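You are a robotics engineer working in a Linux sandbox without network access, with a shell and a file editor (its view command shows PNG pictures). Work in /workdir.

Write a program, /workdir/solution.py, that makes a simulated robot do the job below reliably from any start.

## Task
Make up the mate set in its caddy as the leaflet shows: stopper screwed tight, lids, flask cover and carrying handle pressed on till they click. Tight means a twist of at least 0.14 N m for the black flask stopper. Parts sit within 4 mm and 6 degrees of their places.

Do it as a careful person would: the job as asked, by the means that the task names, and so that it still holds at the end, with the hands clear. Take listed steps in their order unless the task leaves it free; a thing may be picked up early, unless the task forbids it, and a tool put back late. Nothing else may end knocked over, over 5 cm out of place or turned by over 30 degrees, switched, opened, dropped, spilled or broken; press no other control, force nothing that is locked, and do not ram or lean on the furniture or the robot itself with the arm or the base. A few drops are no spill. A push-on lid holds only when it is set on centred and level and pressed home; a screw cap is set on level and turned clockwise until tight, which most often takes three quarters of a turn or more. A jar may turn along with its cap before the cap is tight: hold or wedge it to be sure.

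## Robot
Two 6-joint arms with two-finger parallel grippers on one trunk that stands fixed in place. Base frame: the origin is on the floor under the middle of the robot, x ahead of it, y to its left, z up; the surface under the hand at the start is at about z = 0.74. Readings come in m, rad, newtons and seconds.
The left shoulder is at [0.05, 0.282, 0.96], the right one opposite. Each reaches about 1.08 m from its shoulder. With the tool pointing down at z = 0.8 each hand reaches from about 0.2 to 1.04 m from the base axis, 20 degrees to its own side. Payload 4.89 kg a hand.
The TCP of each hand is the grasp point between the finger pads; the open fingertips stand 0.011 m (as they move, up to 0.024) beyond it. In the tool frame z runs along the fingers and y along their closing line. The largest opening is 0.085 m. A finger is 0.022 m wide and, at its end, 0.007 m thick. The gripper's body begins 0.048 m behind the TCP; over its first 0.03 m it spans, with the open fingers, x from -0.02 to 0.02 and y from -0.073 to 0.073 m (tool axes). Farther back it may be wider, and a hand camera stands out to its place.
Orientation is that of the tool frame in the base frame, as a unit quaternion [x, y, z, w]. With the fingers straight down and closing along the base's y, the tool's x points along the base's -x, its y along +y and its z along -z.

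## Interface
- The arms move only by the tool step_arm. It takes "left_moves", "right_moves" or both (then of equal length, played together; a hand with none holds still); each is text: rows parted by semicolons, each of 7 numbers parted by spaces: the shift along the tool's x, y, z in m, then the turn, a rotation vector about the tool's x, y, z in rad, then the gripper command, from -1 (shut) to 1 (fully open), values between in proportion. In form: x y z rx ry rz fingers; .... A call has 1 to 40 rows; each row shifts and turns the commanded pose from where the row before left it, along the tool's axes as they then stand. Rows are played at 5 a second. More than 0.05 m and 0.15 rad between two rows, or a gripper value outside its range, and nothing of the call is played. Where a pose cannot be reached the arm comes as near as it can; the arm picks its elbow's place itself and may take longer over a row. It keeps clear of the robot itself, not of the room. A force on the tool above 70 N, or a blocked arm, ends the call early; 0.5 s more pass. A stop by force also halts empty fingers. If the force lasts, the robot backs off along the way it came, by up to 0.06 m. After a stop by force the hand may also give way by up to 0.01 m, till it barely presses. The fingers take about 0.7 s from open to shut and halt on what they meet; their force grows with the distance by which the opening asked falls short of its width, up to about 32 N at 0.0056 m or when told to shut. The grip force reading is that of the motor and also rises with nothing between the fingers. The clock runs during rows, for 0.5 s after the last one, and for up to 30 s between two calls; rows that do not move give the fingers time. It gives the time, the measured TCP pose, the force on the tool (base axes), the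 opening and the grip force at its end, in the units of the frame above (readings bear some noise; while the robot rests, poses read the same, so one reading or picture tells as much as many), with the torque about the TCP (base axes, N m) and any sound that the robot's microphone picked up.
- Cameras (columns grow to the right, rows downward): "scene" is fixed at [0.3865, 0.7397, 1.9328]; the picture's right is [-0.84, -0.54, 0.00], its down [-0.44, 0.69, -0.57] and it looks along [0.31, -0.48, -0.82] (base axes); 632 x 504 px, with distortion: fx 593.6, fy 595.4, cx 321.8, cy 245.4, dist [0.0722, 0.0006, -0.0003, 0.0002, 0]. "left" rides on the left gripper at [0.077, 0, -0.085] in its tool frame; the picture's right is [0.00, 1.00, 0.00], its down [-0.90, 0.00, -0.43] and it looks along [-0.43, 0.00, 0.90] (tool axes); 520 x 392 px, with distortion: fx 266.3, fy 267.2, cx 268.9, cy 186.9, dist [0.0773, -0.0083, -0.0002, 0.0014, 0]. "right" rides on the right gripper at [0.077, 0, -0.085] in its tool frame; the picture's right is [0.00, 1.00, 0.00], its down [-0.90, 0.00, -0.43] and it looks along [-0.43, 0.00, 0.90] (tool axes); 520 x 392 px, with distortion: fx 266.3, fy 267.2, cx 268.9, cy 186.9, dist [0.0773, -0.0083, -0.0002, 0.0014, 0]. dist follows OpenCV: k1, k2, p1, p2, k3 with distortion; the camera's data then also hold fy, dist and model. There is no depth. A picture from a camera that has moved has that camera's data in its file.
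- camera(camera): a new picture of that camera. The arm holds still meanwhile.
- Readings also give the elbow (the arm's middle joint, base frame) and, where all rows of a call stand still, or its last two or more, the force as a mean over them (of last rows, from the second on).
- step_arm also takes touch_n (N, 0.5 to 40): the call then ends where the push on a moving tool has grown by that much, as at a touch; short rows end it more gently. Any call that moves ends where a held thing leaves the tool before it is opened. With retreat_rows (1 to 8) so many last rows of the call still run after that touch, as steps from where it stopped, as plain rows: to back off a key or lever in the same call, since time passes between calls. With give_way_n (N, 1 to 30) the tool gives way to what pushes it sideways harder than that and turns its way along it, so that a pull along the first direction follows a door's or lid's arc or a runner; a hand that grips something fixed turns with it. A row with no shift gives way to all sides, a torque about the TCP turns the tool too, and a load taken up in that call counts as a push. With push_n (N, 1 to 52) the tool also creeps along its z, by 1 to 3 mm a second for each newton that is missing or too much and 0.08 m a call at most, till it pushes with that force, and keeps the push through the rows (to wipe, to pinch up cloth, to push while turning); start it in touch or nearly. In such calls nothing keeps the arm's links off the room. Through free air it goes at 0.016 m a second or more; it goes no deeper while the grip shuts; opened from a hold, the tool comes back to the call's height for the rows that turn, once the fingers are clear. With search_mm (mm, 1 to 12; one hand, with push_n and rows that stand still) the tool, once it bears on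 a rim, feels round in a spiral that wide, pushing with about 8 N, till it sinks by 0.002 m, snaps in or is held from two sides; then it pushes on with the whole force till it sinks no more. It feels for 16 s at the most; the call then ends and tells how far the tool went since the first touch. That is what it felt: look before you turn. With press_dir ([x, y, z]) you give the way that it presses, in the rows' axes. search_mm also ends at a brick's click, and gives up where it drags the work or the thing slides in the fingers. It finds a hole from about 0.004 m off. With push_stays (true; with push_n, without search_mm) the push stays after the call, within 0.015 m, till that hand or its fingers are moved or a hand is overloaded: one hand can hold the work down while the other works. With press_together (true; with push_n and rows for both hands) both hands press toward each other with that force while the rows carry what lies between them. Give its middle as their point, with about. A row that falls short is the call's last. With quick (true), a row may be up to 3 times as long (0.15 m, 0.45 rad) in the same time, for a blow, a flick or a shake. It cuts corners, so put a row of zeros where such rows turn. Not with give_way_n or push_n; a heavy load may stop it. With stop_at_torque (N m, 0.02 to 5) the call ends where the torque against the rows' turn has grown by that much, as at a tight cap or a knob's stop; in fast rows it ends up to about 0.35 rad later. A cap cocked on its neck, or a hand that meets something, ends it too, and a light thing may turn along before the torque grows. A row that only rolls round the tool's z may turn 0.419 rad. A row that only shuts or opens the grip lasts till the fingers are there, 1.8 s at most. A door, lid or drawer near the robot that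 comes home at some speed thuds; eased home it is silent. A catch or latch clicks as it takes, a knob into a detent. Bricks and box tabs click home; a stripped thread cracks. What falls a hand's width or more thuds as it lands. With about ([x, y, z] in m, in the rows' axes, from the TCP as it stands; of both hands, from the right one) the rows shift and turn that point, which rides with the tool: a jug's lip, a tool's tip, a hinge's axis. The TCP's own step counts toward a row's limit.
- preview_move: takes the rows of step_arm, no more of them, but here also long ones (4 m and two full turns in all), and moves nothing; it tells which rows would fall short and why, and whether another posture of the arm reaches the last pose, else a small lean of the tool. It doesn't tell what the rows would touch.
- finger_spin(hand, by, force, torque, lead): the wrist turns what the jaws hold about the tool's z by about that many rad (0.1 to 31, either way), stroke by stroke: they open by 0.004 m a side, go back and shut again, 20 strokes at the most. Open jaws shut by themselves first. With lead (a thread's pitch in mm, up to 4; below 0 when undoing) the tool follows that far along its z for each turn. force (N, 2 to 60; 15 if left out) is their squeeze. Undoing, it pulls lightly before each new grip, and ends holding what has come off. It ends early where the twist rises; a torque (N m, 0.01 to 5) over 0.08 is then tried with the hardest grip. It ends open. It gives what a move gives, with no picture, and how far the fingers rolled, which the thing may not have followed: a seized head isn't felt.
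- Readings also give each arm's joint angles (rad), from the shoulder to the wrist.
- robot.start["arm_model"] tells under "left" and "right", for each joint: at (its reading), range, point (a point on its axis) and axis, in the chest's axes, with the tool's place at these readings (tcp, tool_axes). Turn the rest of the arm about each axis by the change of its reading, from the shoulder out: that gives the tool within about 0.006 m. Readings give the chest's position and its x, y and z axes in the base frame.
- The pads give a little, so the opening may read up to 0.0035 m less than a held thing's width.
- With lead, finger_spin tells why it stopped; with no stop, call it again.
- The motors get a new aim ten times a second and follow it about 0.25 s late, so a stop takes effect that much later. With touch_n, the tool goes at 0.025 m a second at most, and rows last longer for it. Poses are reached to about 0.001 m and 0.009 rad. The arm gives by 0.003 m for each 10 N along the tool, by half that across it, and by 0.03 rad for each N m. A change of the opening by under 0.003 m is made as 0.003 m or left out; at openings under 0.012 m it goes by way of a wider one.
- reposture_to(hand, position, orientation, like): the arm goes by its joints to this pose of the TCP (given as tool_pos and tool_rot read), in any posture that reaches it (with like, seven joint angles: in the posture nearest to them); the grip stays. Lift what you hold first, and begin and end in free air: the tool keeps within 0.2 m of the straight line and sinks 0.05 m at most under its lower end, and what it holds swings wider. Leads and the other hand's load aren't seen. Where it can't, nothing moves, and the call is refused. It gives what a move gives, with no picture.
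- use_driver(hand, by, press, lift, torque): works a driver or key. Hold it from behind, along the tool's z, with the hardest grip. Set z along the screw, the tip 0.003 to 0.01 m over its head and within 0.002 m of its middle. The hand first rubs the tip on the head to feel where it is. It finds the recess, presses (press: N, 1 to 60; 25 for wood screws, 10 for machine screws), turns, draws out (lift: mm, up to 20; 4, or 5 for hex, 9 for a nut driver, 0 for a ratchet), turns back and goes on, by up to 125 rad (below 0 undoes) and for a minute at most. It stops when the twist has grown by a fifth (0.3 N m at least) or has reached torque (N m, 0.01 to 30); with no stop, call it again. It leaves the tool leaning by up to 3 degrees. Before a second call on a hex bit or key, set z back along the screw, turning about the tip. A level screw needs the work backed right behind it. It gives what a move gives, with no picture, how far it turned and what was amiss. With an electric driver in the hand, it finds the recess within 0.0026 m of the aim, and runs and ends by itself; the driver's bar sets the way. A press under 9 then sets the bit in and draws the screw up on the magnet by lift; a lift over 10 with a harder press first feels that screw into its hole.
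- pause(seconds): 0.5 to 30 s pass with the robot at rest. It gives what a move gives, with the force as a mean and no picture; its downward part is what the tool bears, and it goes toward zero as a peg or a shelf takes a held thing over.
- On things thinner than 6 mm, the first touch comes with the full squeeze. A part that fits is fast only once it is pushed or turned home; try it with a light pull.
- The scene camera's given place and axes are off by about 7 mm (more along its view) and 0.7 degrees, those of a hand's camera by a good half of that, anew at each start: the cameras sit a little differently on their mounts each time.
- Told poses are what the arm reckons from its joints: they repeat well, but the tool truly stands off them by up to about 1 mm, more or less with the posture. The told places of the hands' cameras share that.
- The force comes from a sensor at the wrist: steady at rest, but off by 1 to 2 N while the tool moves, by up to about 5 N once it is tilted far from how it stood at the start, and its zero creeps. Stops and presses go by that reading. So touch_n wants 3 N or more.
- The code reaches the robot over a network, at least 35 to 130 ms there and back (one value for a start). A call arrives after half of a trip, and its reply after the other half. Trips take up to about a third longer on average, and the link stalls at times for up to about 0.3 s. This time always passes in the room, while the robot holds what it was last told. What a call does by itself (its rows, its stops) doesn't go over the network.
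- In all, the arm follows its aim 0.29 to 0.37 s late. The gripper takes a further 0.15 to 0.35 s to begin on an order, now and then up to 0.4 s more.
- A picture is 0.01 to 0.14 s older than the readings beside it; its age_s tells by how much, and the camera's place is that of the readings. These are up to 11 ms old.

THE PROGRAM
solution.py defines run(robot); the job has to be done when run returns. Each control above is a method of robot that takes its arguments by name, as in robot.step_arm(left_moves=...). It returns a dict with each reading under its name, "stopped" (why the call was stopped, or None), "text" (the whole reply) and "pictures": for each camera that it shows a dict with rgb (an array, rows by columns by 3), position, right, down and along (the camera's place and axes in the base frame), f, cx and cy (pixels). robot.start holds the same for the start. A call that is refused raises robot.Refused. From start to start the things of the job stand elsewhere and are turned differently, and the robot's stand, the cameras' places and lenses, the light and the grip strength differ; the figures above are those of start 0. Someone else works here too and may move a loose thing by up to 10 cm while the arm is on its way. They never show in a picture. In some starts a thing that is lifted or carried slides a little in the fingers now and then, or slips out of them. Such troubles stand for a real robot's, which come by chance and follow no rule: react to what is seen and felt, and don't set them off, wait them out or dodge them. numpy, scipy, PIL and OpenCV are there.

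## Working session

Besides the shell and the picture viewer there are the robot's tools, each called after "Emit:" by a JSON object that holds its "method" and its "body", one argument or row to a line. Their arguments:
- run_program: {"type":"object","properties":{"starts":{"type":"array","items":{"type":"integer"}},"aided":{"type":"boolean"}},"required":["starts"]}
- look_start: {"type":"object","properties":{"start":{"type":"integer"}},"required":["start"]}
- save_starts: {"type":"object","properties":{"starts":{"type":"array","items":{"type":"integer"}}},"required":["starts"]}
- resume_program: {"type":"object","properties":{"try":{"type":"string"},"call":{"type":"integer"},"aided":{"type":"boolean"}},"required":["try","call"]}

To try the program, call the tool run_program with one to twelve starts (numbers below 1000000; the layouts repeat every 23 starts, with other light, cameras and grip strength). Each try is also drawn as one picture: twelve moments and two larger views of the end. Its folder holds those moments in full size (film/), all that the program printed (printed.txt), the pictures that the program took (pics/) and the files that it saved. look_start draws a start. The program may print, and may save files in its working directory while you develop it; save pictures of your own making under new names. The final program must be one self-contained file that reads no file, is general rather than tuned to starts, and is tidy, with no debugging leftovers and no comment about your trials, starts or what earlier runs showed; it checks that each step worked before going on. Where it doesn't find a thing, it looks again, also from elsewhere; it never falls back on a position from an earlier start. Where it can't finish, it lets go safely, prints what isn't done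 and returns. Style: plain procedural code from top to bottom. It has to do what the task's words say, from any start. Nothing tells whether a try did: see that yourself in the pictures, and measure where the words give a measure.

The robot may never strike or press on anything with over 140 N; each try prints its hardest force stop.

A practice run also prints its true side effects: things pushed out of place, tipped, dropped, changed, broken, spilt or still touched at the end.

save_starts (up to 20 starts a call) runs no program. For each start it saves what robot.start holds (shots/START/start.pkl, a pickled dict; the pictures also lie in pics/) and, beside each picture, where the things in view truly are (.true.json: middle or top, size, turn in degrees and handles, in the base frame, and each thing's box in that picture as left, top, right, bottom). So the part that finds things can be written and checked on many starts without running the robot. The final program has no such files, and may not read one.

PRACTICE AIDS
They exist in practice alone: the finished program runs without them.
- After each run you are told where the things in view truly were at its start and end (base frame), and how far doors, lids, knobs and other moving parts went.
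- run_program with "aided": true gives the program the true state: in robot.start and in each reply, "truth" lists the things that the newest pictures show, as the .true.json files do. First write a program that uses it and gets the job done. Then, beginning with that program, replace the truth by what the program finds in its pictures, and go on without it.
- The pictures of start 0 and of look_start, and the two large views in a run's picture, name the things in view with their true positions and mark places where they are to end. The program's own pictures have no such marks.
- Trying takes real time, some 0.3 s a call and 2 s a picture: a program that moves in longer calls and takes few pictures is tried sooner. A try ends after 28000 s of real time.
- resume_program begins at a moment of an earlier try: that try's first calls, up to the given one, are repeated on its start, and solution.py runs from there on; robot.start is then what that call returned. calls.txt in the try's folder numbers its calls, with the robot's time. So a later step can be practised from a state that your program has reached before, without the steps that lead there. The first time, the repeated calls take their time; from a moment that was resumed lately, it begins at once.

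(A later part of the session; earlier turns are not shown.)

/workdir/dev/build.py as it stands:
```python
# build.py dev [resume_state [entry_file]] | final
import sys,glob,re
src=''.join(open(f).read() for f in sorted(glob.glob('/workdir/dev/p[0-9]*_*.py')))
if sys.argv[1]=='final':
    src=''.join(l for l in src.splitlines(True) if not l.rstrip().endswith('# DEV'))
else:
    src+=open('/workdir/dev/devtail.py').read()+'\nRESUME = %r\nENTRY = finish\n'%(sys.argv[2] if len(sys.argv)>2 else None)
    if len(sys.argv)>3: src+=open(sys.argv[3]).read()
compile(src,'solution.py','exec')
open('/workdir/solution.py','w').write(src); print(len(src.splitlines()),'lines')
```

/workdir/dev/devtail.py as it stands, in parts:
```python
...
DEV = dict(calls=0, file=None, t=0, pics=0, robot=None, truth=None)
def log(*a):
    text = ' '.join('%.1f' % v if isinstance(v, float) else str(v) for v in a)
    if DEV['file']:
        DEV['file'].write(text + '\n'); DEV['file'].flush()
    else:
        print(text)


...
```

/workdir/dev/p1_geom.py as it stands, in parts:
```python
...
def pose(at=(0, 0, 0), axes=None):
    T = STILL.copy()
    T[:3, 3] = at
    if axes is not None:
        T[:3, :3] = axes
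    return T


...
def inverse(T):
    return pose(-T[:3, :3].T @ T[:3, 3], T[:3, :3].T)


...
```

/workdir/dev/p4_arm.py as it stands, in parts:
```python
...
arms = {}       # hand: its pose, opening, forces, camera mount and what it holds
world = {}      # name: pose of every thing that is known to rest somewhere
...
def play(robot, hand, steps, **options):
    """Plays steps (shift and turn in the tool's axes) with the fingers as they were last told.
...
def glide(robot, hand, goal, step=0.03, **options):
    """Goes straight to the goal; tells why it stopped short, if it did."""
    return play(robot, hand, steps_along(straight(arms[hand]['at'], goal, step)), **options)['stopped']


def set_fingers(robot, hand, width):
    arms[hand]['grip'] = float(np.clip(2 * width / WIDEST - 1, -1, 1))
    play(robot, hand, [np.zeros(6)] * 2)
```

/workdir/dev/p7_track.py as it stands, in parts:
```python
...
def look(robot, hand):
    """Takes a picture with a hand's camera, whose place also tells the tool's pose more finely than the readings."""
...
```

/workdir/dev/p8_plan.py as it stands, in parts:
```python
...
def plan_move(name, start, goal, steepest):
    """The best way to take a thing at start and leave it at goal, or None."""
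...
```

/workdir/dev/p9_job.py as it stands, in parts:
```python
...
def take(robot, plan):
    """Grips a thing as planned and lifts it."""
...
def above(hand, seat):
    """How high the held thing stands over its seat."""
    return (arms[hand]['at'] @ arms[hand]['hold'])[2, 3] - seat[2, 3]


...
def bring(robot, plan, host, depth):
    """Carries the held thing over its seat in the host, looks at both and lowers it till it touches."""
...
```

```bash
cd /workdir; sed -n '/==== pourer 2/,$p' runs/011_start16/log.txt | grep "====\|click\|fing\|pressed\|spun\|^touch\|TRUTH\|width\|push_n" | cut -c1-330; echo; sed -n '/==== green tin/,$p' runs/011_start18/log.txt | grep -v "^#.*pic\|grip off\|^aim\|touch_n" | cut -c1-220 | grep -v "^  File\|^    " | sed -n '14,50p'
```

```text
==== pourer 2 call 208 t 393
width 18.9 17.6
touch (0, 0) 1.3 [ 0.1 -0.6  1.3  3.  -2.9  6.4]
#225 t418 step r {'push_n': 25} F [-2.5 -2.  22.9] M [ 1. -2.  2.] w18.9 
pressed -0.6
  TRUTH white pourer [36.  -1.5 90. ] T 0 ftz [0.817, 0.843] est-true [0.9 0.4 0.7]
==== stopper call 228 t 422
width 41.3 40.0
touch (0, 0) 7.8 [-0.1  1.   7.8  3.4  4.9  2.9]
#246 t455 step l {'push_n': 8} F [1.3 1.2 6.8] M [  0. -17.   1.] w41.3 
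pressed 7.7
#248 t500 fing l {'by': 12, 'force': 30, 'torque': 0.2, 'lead': 3} F [-0.6  0.1  0.4] M [  0. -11.  -2.] w60.2 fingers rolled: 12.008 | strokes: 5
spun 8.3
  TRUTH black flask stopper [-101.    -0.5  157. ] T 0 ftz [0.883, 0.912] est-true [ 1.9 -3.8 -6.6]
==== red lid call 251 t 503
width 57.0 56.8
touch (0, 0) 1.4 [ 0.1  0.   1.4  2.1 -1.7 -4. ]
#269 t539 step r {'push_n': 30} F [-3.1 -1.3 24.8] M [ 4. 11. -3.] w56.3 heard: snap
pressed -4.2
  TRUTH red tin lid [36.  -0.5 91. ] T 0 ftz [0.812, 0.849] est-true [1.3 0.3 0. ]
==== green lid call 272 t 542
width 57.0 56.8
touch (0, 0) 1.5 [ 0.3 -0.1  1.5 -3.  -5.4  4.6]
#289 t571 step r {'push_n': 30} F [-0.6  0.4 24.3] M [12. 29.  3.] w56.0 heard: snap
pressed -7.5
  TRUTH green tin lid [-32.   -1.5  91. ] T 0 ftz [0.812, 0.849] est-true [ 1.   0.8 -0.2]
==== cover call 292 t 575
width 55.7 55.2
touch (0, 0) -0.7 [-0.1 -0.6 -0.7 -2.5  4.3  1.6]
#310 t608 step l {'push_n': 30} F [-1.6  1.8 26.6] M [-9. -8.  7.] w55.0 heard: snap
pressed -5.2
  TRUTH steel flask cover [-101.    -0.5  155. ] T 0 ftz [0.875, 0.915] est-true [-1.2 -1.6  1.2]
==== straw call 313 t 612
width 7.0 6.6
touch (0, 0) -1.1 [ 0.4 -0.2 -1.1 -0.6  0.9  4.3]
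#330 t641 step l {'push_n': 5} F [-1.   0.1  5.3] M [ 3.  5. -1.] w7.0 
pressed -1.2
  TRUTH steel mate straw [-69.  -50.5  81. ] T 0 ftz [0.746, 0.896] est-true [-1.8 -1.5  4.4]
==== brush call 333 t 644
width 12.2 11.6
touch (0, 0) -0.2 [ 0.1  0.3 -0.2  1.1 -2.8  2.1]
#350 t673 step l {'push_n': 5} F [-0.7  0.6  4.8] M [1. 3. 0.] w12.2 
pressed -0.3
  TRUTH straw brush [ 67.  -49.5  68. ] T 0 ftz [0.746, 0.871] est-true [-1.9 -0.6  0. ]
==== handle call 353 t 676
width 19.5 19.8
touch (0, 0) 0.3 [-0.1  0.   0.3  1.3  7.   0.7]
#371 t710 step r {'push_n': 35} F [-1.3 -0.6 25.1] M [ 6.  8. -1.] w19.5 heard: snap
pressed -11.9
  TRUTH green tin lid [-32.   -1.5  91. ] T 0 ftz [0.812, 0.849] est-true [-0.8 32.7 41.7]

  free green tin [ 0.5 -0.9  1.3] [-1.  -0.   0.1] n139 e83 w79 c42
  near green tin [0.4 0.3 0.2] [-0.  0. -0.] n139 e82 w78 c43
  TRUTH green yerba tin [-34.    0.5  46. ] T 0 ftz [0.748, 0.824] est-true [-1.4  0.2  1. ]
==== red tin call 127 t 261
plan red tin right pitch 30 lean 17/30 roll -15/-69 open 79/79 room 1.1/9.3 to [690.1  52.2 749.1]
  near red tin [-0.5  1.   0.2] [-0.3  0.8  0.4] n158 e73 w68 c85
  near red tin [-0.  -0.1  0.1] [ 0.1 -0.2 -0.2] n314 e74 w70 c89
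width 55.7 55.2
#135 t275 step r {} F [0.3 0.3 0.1] M [-1.  7. -1.] w44.9 stop 3: the held thing left the tool
  near red tin [ 1.  -0.  -0.6] [ 0.  -0.1 -0. ] n118 e11 w9 c22
  near red tin [-1.4  0.   0.4] [-0.  -1.1  0. ] n69 e17 w11 c13
  near caddy [0.1 0.7 0.3] [ 0.1 -0.  -0.2] n197 e79 w73 c85
  near red tin [-2.6 -0.   1.3] [-0.  -1.9  0. ] n69 e34 w31 c17
touch (0, 0) -4.0 [-0.  0. -4.  0.  0.  0.]
#144 t293 step r {'push_n': 8} F [1.9 5.2 6.2] M [-32.  21.  16.] w0.0 
pressed -28.1
  near caddy [-0.1 -0.  -0.1] [ 0. -0. -0.] n197 e26 w25 c61
  free red tin [  0.9 -10.4   4.9] [-7.9 -2.9  0.1] n113 e33 w23 c39
  near red tin [ 0.6  0.4 -0. ] [-0.  0.  0.] n108 e19 w17 c43
  TRUTH red tin lid [-307.6   15.9   29. ] T 0 ftz [0.751, 0.788] est-true [ 15.3 363.9  17.3]
==== mate call 147 t 302
plan mate left pitch 0 lean 0/0 roll 2/-76 open 80/80 room 12.1/12.1 to [691.  121.  748.4]
  near mate [ 0.5 -0.2  0.1] [-0. -0.  0.] n148 e72 w65 c63
  near mate [-0.1  0.   0.3] [ 0.  -0.   0.1] n296 e74 w66 c76
width 57.6 56.4
  near mate [ 0.2  0.1 -0.1] [-0.   0.1 -0. ] n148 e77 w70 c67
  near mate [ 0.5  0.  -0.2] [-0.1  0.4  0. ] n148 e82 w78 c71
  near caddy [-1.5 -0.9  0. ] [-0.   0.  -0.4] n294 e21 w18 c44
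  near mate [ 1.2 -0.   0. ] [ 0.  -0.6  0. ] n144 e81 w78 c66
touch (0, 0) 38.6 [-0.2 -0.4 38.6 -7.4  0.8  3.1]
#165 t336 step l {'push_n': 8} F [-0.2 -1.7  6.4] M [ 2. -2.  5.] w56.3 
pressed 38.2
  near caddy [-1.6  1.1 -0.1] [ 0.  -0.  -0.6] n400 e26 w22 c33
  free mate [-1.8 -0.4  6.8] [-6.6 -1.2  0.2] n107 e32 w27 c50
  near mate [-0.9 -0.2 -0. ] [ 0. -0.  0.] n137 e30 w25 c53
  TRUTH small wooden mate [102.1  -3.3  74. ] T 32 ftz [0.761, 0.867] est-true [  4.   21.9 -25.6]
==== flask call 168 t 339
```

```bash
cd /workdir/dev
cat > e_screw.py <<'E'
def yaws():
    look(ROBOT, 'left')
    things = DEV['truth']['things'] if isinstance(DEV['truth'], dict) else DEV['truth']
    log('   truth', [(t['name'][-7:], t['yaw'], t['tilt'], t['centre'], t.get('foot_top_z')) for t in things if 'flask' in t['name'] and 'cover' not in t['name']])
def ENTRY(robot):
    global ROBOT; ROBOT = robot
    hand = 'left'; arm = arms[hand]
    plan = plan_move('stopper', world['stopper'], world['flask'] @ pose(Z * 0.134), 0)
    take(robot, plan)
    seat = bring(robot, plan, 'flask', 0.008)
    yaws()
    for stroke in range(3):
        for k in range(5):
            play(robot, hand, [np.r_[0, 0, 0, 0, 0, 0.17]] * 3 + [np.zeros(6)] * 3, push_n=14)
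            log('h', above(hand, seat) * 1000)
        yaws()
        set_fingers(robot, hand, 0.05)
        play(robot, hand, [np.r_[0, 0, 0, 0, 0, -0.17 * 15 / 7]] * 7)
        glide(robot, hand, pose(np.r_[arm['at'][:2, 3], (seat @ inverse(arm['hold']))[2, 3]], arm['at'][:3, :3]))
        set_fingers(robot, hand, 0)
E
python build.py dev /workdir/runs/011_start13/state_244.pkl e_screw.py
```

```text
1557 lines
```

Emit:
{"method": "resume_program", "body": {
  "try": "011_start13",
  "call": 244,
  "aided": true
}}

```text
start 13: the program ran to its end; ended at 535 s after 48 calls; force stops 0; side effects: mate stopper is still touched; picture: runs/012_start13/film.png
truly, at the start (base frame, m): mate caddy middle [0.818, 0.163, 0.768], turned -10.0 degrees; caddy divider middle [0.83, 0.38, 0.784], turned 0.0 degrees; caddy divider middle [0.875, 0.38, 0.784], turned 0.0 degrees; caddy divider middle [0.92, 0.38, 0.784], turned 0.0 degrees; slim blue flask middle [0.83, 0.499, 0.822], turned 78.0 degrees; small wooden mate middle [0.744, 0.343, 0.791], turned 45.0 degrees; steel mate straw middle [0.93, 0.475, 0.826], turned -90.0 degrees; straw brush middle [0.93, 0.535, 0.813], turned -90.0 degrees; green yerba tin middle [0.91, -0.054, 0.789], turned -133.0 degrees; white pourer middle [0.777, -0.08, 0.764], turned 129.0 degrees; red sugar tin middle [0.952, -0.174, 0.789], turned -139.0 degrees; white pourer middle [0.864, -0.21, 0.764], turned -6.0 degrees; black flask stopper middle [0.73, 0.455, 0.767], turned 180.0 degrees; steel flask cover middle [0.979, 0.415, 0.767], turned -63.0 degrees; green tin lid middle [0.656, -0.098, 0.767], turned 167.0 degrees; red tin lid middle [0.661, -0.212, 0.767], turned 90.0 degrees
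truly, at the end (base frame, m): mate caddy middle [0.702, 0.121, 0.768], turned 90.0 degrees; caddy divider middle [0.692, 0.053, 0.781], turned -90.0 degrees; caddy divider middle [0.691, 0.121, 0.781], turned -90.0 degrees; caddy divider middle [0.691, 0.189, 0.781], turned -90.0 degrees; slim blue flask middle [0.693, 0.019, 0.819], turned 34.0 degrees; small wooden mate middle [0.691, 0.222, 0.788], turned -42.0 degrees; steel mate straw middle [0.93, 0.475, 0.826], turned -90.0 degrees; straw brush middle [0.93, 0.535, 0.814], turned -90.0 degrees; green yerba tin middle [0.692, 0.089, 0.786], turned 85.0 degrees; white pourer middle [0.692, 0.156, 0.83], turned 143.0 degrees; red sugar tin middle [0.692, 0.156, 0.786], turned -14.0 degrees; white pourer middle [0.692, 0.09, 0.83], turned 172.0 degrees; black flask stopper middle [0.693, 0.019, 0.894], turned 74.0 degrees; steel flask cover middle [0.979, 0.415, 0.767], turned -63.0 degrees; green tin lid middle [0.656, -0.098, 0.767], turned 167.0 degrees; red tin lid middle [0.661, -0.212, 0.767], turned 90.0 degrees
t 535 cpu 1 packed 9
```

```bash
cd /workdir; cat runs/012_start13/log.txt | tail -60; cat dev/e_screw.py; wc -l dev/p*.py
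```

```text
#248 pic left
  near stopper [ 0.8  0.2 -0. ] [-0. -0. -0.] n55 e71 w62 c88
#250 t471 step l {'touch_n': 6} F [ 0.1 -0.4  0.4] M [ 5.  1. -1.] w64.4 
#251 pic left
  near stopper [ 0.   0.2 -0. ] [ 0. -0.  0.] n110 e72 w65 c83
width 39.1 40.0
grip off [ 0.3  0.3 -0.   5.2 -3.8 -0.8]
#254 pic left
  near stopper [-0.3  0.   0.2] [-0.  -0.7 -0. ] n43 e63 w59 c64
#256 pic left
  near stopper [-0.1  0.   0.1] [ 0.  -0.4 -0. ] n44 e67 w63 c73
  near caddy [-1.7  0.2 -0.1] [-0.  0. -0.] n275 e76 w66 c79
  near flask [ 0.4 -0.1  0. ] [ 0.   0.  -0.1] n150 e69 w68 c63
#259 pic left
  near stopper [ 0.4  0.  -0.3] [-0.   0.2 -0. ] n42 e55 w51 c70
aim [-0.1  0.1 14.1  0.4  2.4 -3.3]
#261 t486 step l {'touch_n': 5} F [-0.4  0.5  0.6] M [-2. -5.  0.] w39.1 stop 6: touch
touch (0, 0) -1.2 [-0.7 -0.4 -1.2  1.8  2.4  7.5]
#262 pic left
   truth [('e flask', 43.0, 1, [0.691, 0.02, 0.819], [0.748, 0.891]), ('stopper', 153.0, 1, [0.691, 0.019, 0.898], [0.883, 0.913])]
#263 t488 step l {'push_n': 14} F [-1.3  1.2 13.7] M [12.  0.  3.] w39.1 
h -1.7
#264 t490 step l {'push_n': 14} F [-1.6  1.5 14.2] M [ 2. 11. -1.] w39.1 
h -2.0
#265 t491 step l {'push_n': 14} F [-1.3  1.4 14. ] M [  7. -13.   4.] w39.1 
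h -2.2
#266 t493 step l {'push_n': 14} F [-1.3  2.1 13.8] M [  2. -15.   2.] w39.1 
h -2.5
#267 t495 step l {'push_n': 14} F [-1.2  1.6 13.8] M [ 8. -9.  1.] w39.1 
h -2.8
#268 pic left
   truth [('e flask', 39.0, 0, [0.693, 0.02, 0.819], [0.748, 0.89]), ('stopper', 6.0, 0, [0.693, 0.02, 0.896], [0.882, 0.911])]
#273 t504 step l {'push_n': 14} F [ 0.1  1.3 15.4] M [14. -4.  2.] w40.0 
h -0.3
#274 t506 step l {'push_n': 14} F [ 0.   1.3 13.8] M [16. -5.  2.] w40.0 
h -0.5
#275 t508 step l {'push_n': 14} F [ 0.5  1.  13.5] M [10. -2.  2.] w40.0 
h -0.7
#276 t510 step l {'push_n': 14} F [ 0.3 -0.4 13.7] M [  6. -17.   1.] w40.0 
h -0.9
#277 t512 step l {'push_n': 14} F [ 0.   1.1 13.8] M [ 14. -12.   1.] w40.0 
h -1.0
#278 pic left
   truth [('e flask', 37.0, 0, [0.693, 0.019, 0.819], [0.748, 0.89]), ('stopper', -140.0, 0, [0.693, 0.019, 0.895], [0.881, 0.91])]
#283 t521 step l {'push_n': 14} F [-1.1  1.3 14.1] M [ 0. 22.  2.] w39.1 
h -0.5
#284 t523 step l {'push_n': 14} F [ 0.   1.4 12.9] M [  6. -19.   1.] w39.1 
h -0.9
#285 t524 step l {'push_n': 14} F [ 0.4  0.8 13.4] M [  9. -17.   1.] w39.1 
h -1.2
#286 t526 step l {'push_n': 14} F [ 0.9 -0.7 15.4] M [ 7. -9.  0.] w39.1 
h -1.5
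#287 t528 step l {'push_n': 14} F [ 1.3 -0.6 12.7] M [  3. -11.   1.] w39.1 
h -1.7
#288 pic left
   truth [('e flask', 34.0, 0, [0.693, 0.019, 0.819], [0.748, 0.89]), ('stopper', 74.0, 0, [0.693, 0.019, 0.894], [0.879, 0.909])]
END t 535 cpu 1
def yaws():
    look(ROBOT, 'left')
    things = DEV['truth']['things'] if isinstance(DEV['truth'], dict) else DEV['truth']
    log('   truth', [(t['name'][-7:], t['yaw'], t['tilt'], t['centre'], t.get('foot_top_z')) for t in things if 'flask' in t['name'] and 'cover' not in t['name']])
def ENTRY(robot):
    global ROBOT; ROBOT = robot
    hand = 'left'; arm = arms[hand]
    plan = plan_move('stopper', world['stopper'], world['flask'] @ pose(Z * 0.134), 0)
    take(robot, plan)
    seat = bring(robot, plan, 'flask', 0.008)
    yaws()
    for stroke in range(3):
        for k in range(5):
            play(robot, hand, [np.r_[0, 0, 0, 0, 0, 0.17]] * 3 + [np.zeros(6)] * 3, push_n=14)
            log('h', above(hand, seat) * 1000)
        yaws()
        set_fingers(robot, hand, 0.05)
        play(robot, hand, [np.r_[0, 0, 0, 0, 0, -0.17 * 15 / 7]] * 7)
        glide(robot, hand, pose(np.r_[arm['at'][:2, 3], (seat @ inverse(arm['hold']))[2, 3]], arm['at'][:3, :3]))
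        set_fingers(robot, hand, 0)
   85 dev/p1_geom.py
  133 dev/p2_shape.py
   81 dev/p3_parts.py
  236 dev/p4_arm.py
  242 dev/p5_see.py
  200 dev/p6_find.py
  130 dev/p7_track.py
  127 dev/p8_plan.py
  181 dev/p9_job.py
   15 dev/pic.py
 1430 total
```

```bash
cd /workdir/dev; cat p1_geom.py p2_shape.py p3_parts.py
```

```text
"""Makes up the mate set in its caddy, in the order of the leaflet.

Every thing is a model of cylinders and boxes. The models are fitted to the edges in the hand cameras' pictures, and
the same models keep the arms clear of the room. Each step is looked at afterwards and done again if it did not hold.
"""
import functools
import itertools

import cv2
import numpy as np
from scipy.spatial import cKDTree
from scipy.spatial.transform import Rotation

MM = 0.001
X, Y, Z = np.eye(3)
STILL = np.eye(4)
BOTH = (1, -1)


class Trouble(Exception):
    """A step did not go as planned."""


# ---------------------------------------------------------------- poses (4 x 4 matrices)

def unit(v):
    return np.asarray(v, float) / np.linalg.norm(v)


def pose(at=(0, 0, 0), axes=None):
    T = STILL.copy()
    T[:3, 3] = at
    if axes is not None:
        T[:3, :3] = axes
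    return T


def turn(vector):
    return pose(axes=cv2.Rodrigues(np.asarray(vector, float))[0])


def inverse(T):
    return pose(-T[:3, :3].T @ T[:3, 3], T[:3, :3].T)


def apply(T, points):
    return np.asarray(points) @ T[:3, :3].T + T[:3, 3]


def nudge(six):
    return pose(six[:3]) @ turn(six[3:])


def difference(A, B):
    """The shift and turn, in the axes of A, that lead from A to B."""
    D = inverse(A) @ B
    return np.r_[D[:3, 3], Rotation.from_matrix(D[:3, :3]).as_rotvec()]


def angle(a, b):
    return np.arccos(np.clip(np.dot(a, b), -1, 1))


def swing(a, b):
    """The shortest turn that takes direction a to direction b."""
    across = np.cross(a, b)
    if np.linalg.norm(across) < 1e-9:
        across = np.cross(a, X if abs(a[0]) < 0.9 else Y)
    return turn(unit(across) * angle(a, b))


def heading(T):
    return np.arctan2(T[1, 0], T[0, 0])


def flat(x, y, z, yaw):
    return pose([x, y, z]) @ turn(Z * yaw)


def compass(yaw):
    return np.array([np.cos(yaw), np.sin(yaw), 0.0])


def circle(count):
    return np.arange(count) * 2 * np.pi / count


# ---------------------------------------------------------------- models of the things (given in mm)

COLOURS = ['table', 'pine', 'brown', 'blue', 'green', 'red', 'yellow', 'white', 'black', 'steel', 'dark']


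def rod(a, b, radius, colour='table', rims='', caps=''):
    """A cylinder from a to b. Of its ends ('a', 'b'), rims names those that show an edge and caps the closed ones."""
    return dict(a=np.array(a) * MM, b=np.array(b) * MM, radius=radius * MM, colour=colour, rims=rims, caps=caps)


def drum(low, high, radius, colour='table', rims='ab', caps='', x=0, y=0):
    return rod([x, y, low], [x, y, high], radius, colour, rims, caps)


def box(xs, ys, zs, colour='table'):
    low, high = np.sort(np.array([xs, ys, zs]) * MM, axis=1).T
    return dict(middle=(low + high) / 2, half=(high - low) / 2, colour=colour)


def spread(a, b, step):
    count = max(1, int(round(np.linalg.norm(b - a) / step)))
    return a + np.outer((np.arange(count) + 0.5) / count, b - a)


def line(a, b, step=4):
    points = spread(np.array(a) * MM, np.array(b) * MM, step * MM)
    return np.hstack([points, np.tile(unit(np.subtract(b, a)), (len(points), 1))])


def ring(middle, radius, axis=Z):
    turns = circle(int(np.clip(round(radius * 1.6), 12, 40)))
    u, v = swing(Z, axis)[:3, :2].T
    out = np.outer(np.cos(turns), u) + np.outer(np.sin(turns), v)
    return np.hstack([(np.array(middle) + out * radius) * MM, np.cross(axis, out)])


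def frame(xs, ys, z, step=4):
    corners = [[xs[0], ys[0], z], [xs[1], ys[0], z], [xs[1], ys[1], z], [xs[0], ys[1], z]]
    return np.vstack([line(corners[i - 1], corners[i], step) for i in range(4)])


def cage(xs, ys, zs, step=4):
    posts = [line([x, y, zs[0]], [x, y, zs[1]], step) for x in xs for y in ys]
    return np.vstack([frame(xs, ys, zs[0], step), frame(xs, ys, zs[1], step)] + posts)


def model(rods=(), boxes=(), edges=(), **more):
    """Puts solids and edges together. The skin is a set of points on the solids, each with a normal and a colour."""
    edges, patches = [np.zeros((0, 6))] + list(edges), [(np.zeros((0, 3)), Z, 'table')]
    for r in rods:
        axis, size = unit(r['b'] - r['a']), r['radius'] / MM
        edges += [ring(r[end] / MM, size, axis) for end in r['rims']]
        for k, middle in enumerate(spread(r['a'], r['b'], 9 * MM)):
            points = ring(middle / MM, size, axis)[k % 3::3, :3]
            patches.append((points, (points - middle) / r['radius'], r['colour']))
        patches += [(ring(r[end] / MM, size * k, axis)[::2, :3], axis if end == 'b' else -axis, r['colour'])
                    for end in r['caps'] for k in (0.4, 0.8)]
    for b in boxes:
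        ticks = [spread(-h * np.ones(1), h * np.ones(1), max(12 * MM, h / 6))[:, 0] for h in b['half']]
        for k, sign in np.ndindex(3, 2):
            face = [b['half'][k] * BOTH[sign] if i == k else ticks[i] for i in range(3)]
            points = b['middle'] + np.stack(np.meshgrid(*face), -1).reshape(-1, 3)
            patches.append((points, np.eye(3)[k] * BOTH[sign], b['colour']))
    m = dict(more, edges=np.vstack(edges), skin=np.vstack([points for points, _, _ in patches]))
    m['normals'] = np.vstack([normals + 0 * points for points, normals, _ in patches])
    m['colours'] = np.array([COLOURS.index(colour) for points, _, colour in patches for _ in points], int)
    m['start'] = np.array([r['a'] for r in rods]).reshape(-1, 3)
    m['axis'] = np.array([unit(r['b'] - r['a']) for r in rods]).reshape(-1, 3)
    m['length'] = np.array([np.linalg.norm(r['b'] - r['a']) for r in rods])
    m['radius'] = np.array([r['radius'] for r in rods])
    m['middles'] = np.array([b['middle'] for b in boxes]).reshape(-1, 3)
    m['halves'] = np.array([b['half'] for b in boxes]).reshape(-1, 3)
    sides = [(k, c) for k, r in enumerate(rods) for c in spread(r['a'], r['b'], 4 * MM)]
    m['side_of'] = np.array([k for k, _ in sides], int)
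    m['side_at'] = np.array([c for _, c in sides]).reshape(-1, 3)
    m['hull'] = np.vstack([m['edges'][:, :3], m['skin']])
    m['centre'] = (m['hull'].min(0) + m['hull'].max(0)) / 2
    m['reach'] = np.linalg.norm(m['hull'] - m['centre'], axis=1).max()
    return m


def distance(m, points):
    """Signed distance of points, given in the model's axes, from its solids."""
    best = np.full(len(points), np.inf)
    if len(m['radius']):
        d = points[:, None] - m['start']
        along = (d * m['axis']).sum(2)
        out = np.sqrt(np.maximum((d * d).sum(2) - along ** 2, 0)) - m['radius']
        over = np.abs(along - m['length'] / 2) - m['length'] / 2
        best = (np.hypot(np.maximum(out, 0), np.maximum(over, 0)) + np.minimum(np.maximum(out, over), 0)).min(1)
    if len(m['halves']):
        d = np.abs(points[:, None] - m['middles']) - m['halves']
        best = np.minimum(best, (np.linalg.norm(np.maximum(d, 0), axis=2) + np.minimum(d.max(2), 0)).min(1))
    return best


def hidden(m, points, eye, grow):
    """Which points the model's solids, grown by that much, hide from the eye (all in the model's axes)."""
    rays = eye - points
    found = np.zeros(len(points), bool)
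    if len(m['radius']):
        d = points[:, None] - m['start']
        along, rate = (d * m['axis']).sum(2), rays @ m['axis'].T + 1e-12
        a = (rays * rays).sum(1)[:, None] - rate ** 2 + 1e-12
        b = (d * rays[:, None]).sum(2) - along * rate
        root = b * b - a * ((d * d).sum(2) - along ** 2 - (m['radius'] + grow) ** 2)
        half = np.sqrt(np.maximum(root, 0))
        low, high = (-grow - along) / rate, (m['length'] + grow - along) / rate
        enter = np.maximum(np.maximum((-b - half) / a, np.minimum(low, high)), 0)
        leave = np.minimum(np.minimum((-b + half) / a, np.maximum(low, high)), 1)
        found |= ((root > 0) & (enter < leave)).any(1)
    if len(m['halves']):
        d, rate = m['middles'] - points[:, None], rays[:, None] + 1e-12
        low, high = (d - m['halves'] - grow) / rate, (d + m['halves'] + grow) / rate
        found |= (np.maximum(np.minimum(low, high).max(2), 0) < np.minimum(np.maximum(low, high).min(2), 1)).any(1)
    return found


def outline(m, eye):
    """Points and directions of all edges of a model as seen from the eye, the sides of its rods included."""
    k = m['side_of']
    axis, radius = m['axis'][k], m['radius'][k][:, None]
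    to_eye = eye - m['side_at']
    to_eye -= axis * (to_eye * axis).sum(1, keepdims=True)
    far = np.maximum(np.linalg.norm(to_eye, axis=1, keepdims=True), 1e-9)
    cosine = np.minimum(radius / far, 1)
    middle = m['side_at'] + to_eye / far * radius * cosine
    across = np.cross(axis, to_eye / far) * radius * np.sqrt(1 - cosine ** 2)
    points = np.vstack([m['edges'][:, :3], middle + across, middle - across])
    real = np.r_[np.ones(len(m['edges']), bool), cosine[:, 0] < 0.95, cosine[:, 0] < 0.95]
    return points, np.vstack([m['edges'][:, 3:], axis, axis]), real


# ---------------------------------------------------------------- the set and its surroundings

DIVIDERS = ('divider 1', 'divider 2', 'divider 3')
POURERS = ('pourer 1', 'pourer 2')


def caddy_model():
    slots = (-68, 0, 68)
    walls = [box((-140.6, 140.6), (31 * s, 40 * s), (0, 46), 'brown') for s in BOTH]
    walls += [box((133 * s, 140.6 * s), (-40, 40), (0, 46), 'brown') for s in BOTH]
    tubes = [drum(3, 56, 10.6, 'dark', 'b', x=68 * s, y=-50) for s in BOTH]
    tubes += [drum(15, 46, 7.8, 'steel', 'b', x=147.8 * s) for s in BOTH]
    edges = [cage((-140.6, 140.6), (-39.8, 39.8), (0, 46)), frame((-133, 133), (-31, 31), 46)]
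    edges += [ring([68 * s, -50, 56], 9.1) for s in BOTH] + [ring([147.8 * s, 0, 46], 5.6) for s in BOTH]
    edges += [line([x + 4.5 * k, 31.5 * s, 46], [x + 4.5 * k, 34.5 * s, 46], 1.5) for x in slots for k in BOTH for s in BOTH]
    return model(tubes, walls + [box((-133, 133), (-31, 31), (0, 8), 'brown')], edges, kind='caddy', size=0.04)


def left_board_model():
    stands = [drum(0, 38, 11.5, 'pine', 'b', x=110, y=y) for y in (20, 80)] + [drum(0, 16, 17.2, 'pine', 'b', x=-90)]
    cleats = [box((x + 3.5 * s, x + 9 * s), (-90, -60), (0, 10), 'pine') for x in (10, 55, 100) for s in BOTH]
    return model(stands, [box((-139.6, 139.6), (-124.6, 124.6), (-11, 0), 'pine')] + cleats,
                 [frame((-139.6, 139.6), (-124.6, 124.6), 0)], kind='board', size=0.12)


def right_board_model():
    stands = [drum(0, 27, 8.8, 'pine', 'b', x=148 * s, y=-100) for s in BOTH]
    return model(stands, [box((-159.6, 159.6), (-119.7, 119.7), (-11, 0), 'pine')],
                 [frame((-159.6, 159.6), (-119.7, 119.7), 0)], kind='board', size=0.12)


def handle_model():
    rods = [rod([148 * s, 0, 0], [148 * s, 0, 190.5], 3.9, 'steel') for s in BOTH]
    rods += [rod([148 * s, 0, 190.5], [134.5 * s, 0, 204], 3.9, 'steel') for s in BOTH]
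    rods += [rod([134.5 * s, 0, 204], [48 * s, 0, 204], 3.9, 'steel') for s in BOTH]
    return model(rods + [rod([-48, 0, 204], [48, 0, 204], 9.9, 'brown', 'ab')], kind='arch', size=0.01)


def tin_model(colour):
    return model([drum(0, 64.5, 27.6, colour, caps='a'), drum(64.5, 76, 25, 'steel', 'b')],
                 edges=[ring([0, 0, 76], 22.7)], kind='round', size=0.027, colour=colour)


def cap_model(radius, height, top, colour):
    return model([drum(0, height - 1.5, radius, colour, 'a'), drum(height - 1.5, height, top, colour, 'b', 'b')],
                 kind='round', size=0.02, colour=colour)


MODELS = {
    'table': model(boxes=[box((600, 1400), (-1000, 1000), (-50, 0))]),
    'unseen': model(boxes=[box((600, 1400), (-1000, 1000), (0, 260))]),
    'beyond': model(boxes=[box((-200, 240), (-450, -150), (-11, 110))]),
    'leaflet': model(boxes=[box((0, 2), (-210, 210), (0, 297), 'white'), box((2, 40), (-205, 205), (25, 290), 'white')],
                     edges=[cage((0, 0.1), (-210, 210), (0, 297), 10)], kind='leaflet', size=0.1, colour='white'),
    'left board': dict(left_board_model(), colour='pine'),
    'right board': dict(right_board_model(), colour='pine'),
    'caddy': dict(caddy_model(), colour='brown'),
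    'flask': model([drum(0, 128, 27.6, 'blue', caps='a'), drum(128, 142, 24.2, 'steel', 'b')],
                   edges=[ring([0, 0, 142], 15.7)], kind='round', size=0.027, colour='blue'),
    'green tin': tin_model('green'),
    'red tin': tin_model('red'),
    'mate': model([drum(0, 66, 27.6, 'brown', 'a', 'a'), drum(66, 80, 28.2, 'steel')],
                  edges=[ring([0, 0, 80], 23.7)], kind='round', size=0.027, colour='brown'),
    'stopper': model([drum(0, 14, 14, 'black', 'a', 'a'), drum(14, 28.5, 20, 'black', caps='ab')],
                     kind='round', size=0.014, colour='black'),
    'green lid': cap_model(28.4, 36, 28.3, 'green'),
    'red lid': cap_model(28.4, 36, 28.3, 'red'),
    'cover': cap_model(27.6, 40, 26.6, 'steel'),
    'straw': model([drum(0, 150, 3.3, 'steel', 'b')], kind='round', size=0.003, colour='steel'),
    'brush': model([drum(0, 40, 6.5, 'white'), drum(40, 60, 1, 'steel', ''), drum(60, 123, 5.8, 'yellow', '')],
                   kind='round', size=0.005, colour='yellow'),
    'handle': dict(handle_model(), colour='brown'),
}
MODELS.update(dict.fromkeys(DIVIDERS, model(
    boxes=[box((-3, 3), (-34.3, 34.3), (0, 66), 'brown')], edges=[cage((-3, 3), (-34.3, 34.3), (0, 66))],
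    kind='plate', size=0.01, colour='brown')))
MODELS.update(dict.fromkeys(POURERS, model(
    [drum(0, 8.2, 20.4, 'white', 'a'), drum(8.2, 10.5, 24.4, 'white', 'b', 'b'), drum(10.5, 26, 8.8, 'white', 'b')],
    edges=[ring([0, 0, 26], 5.7)], kind='round', size=0.014, colour='white')))
```

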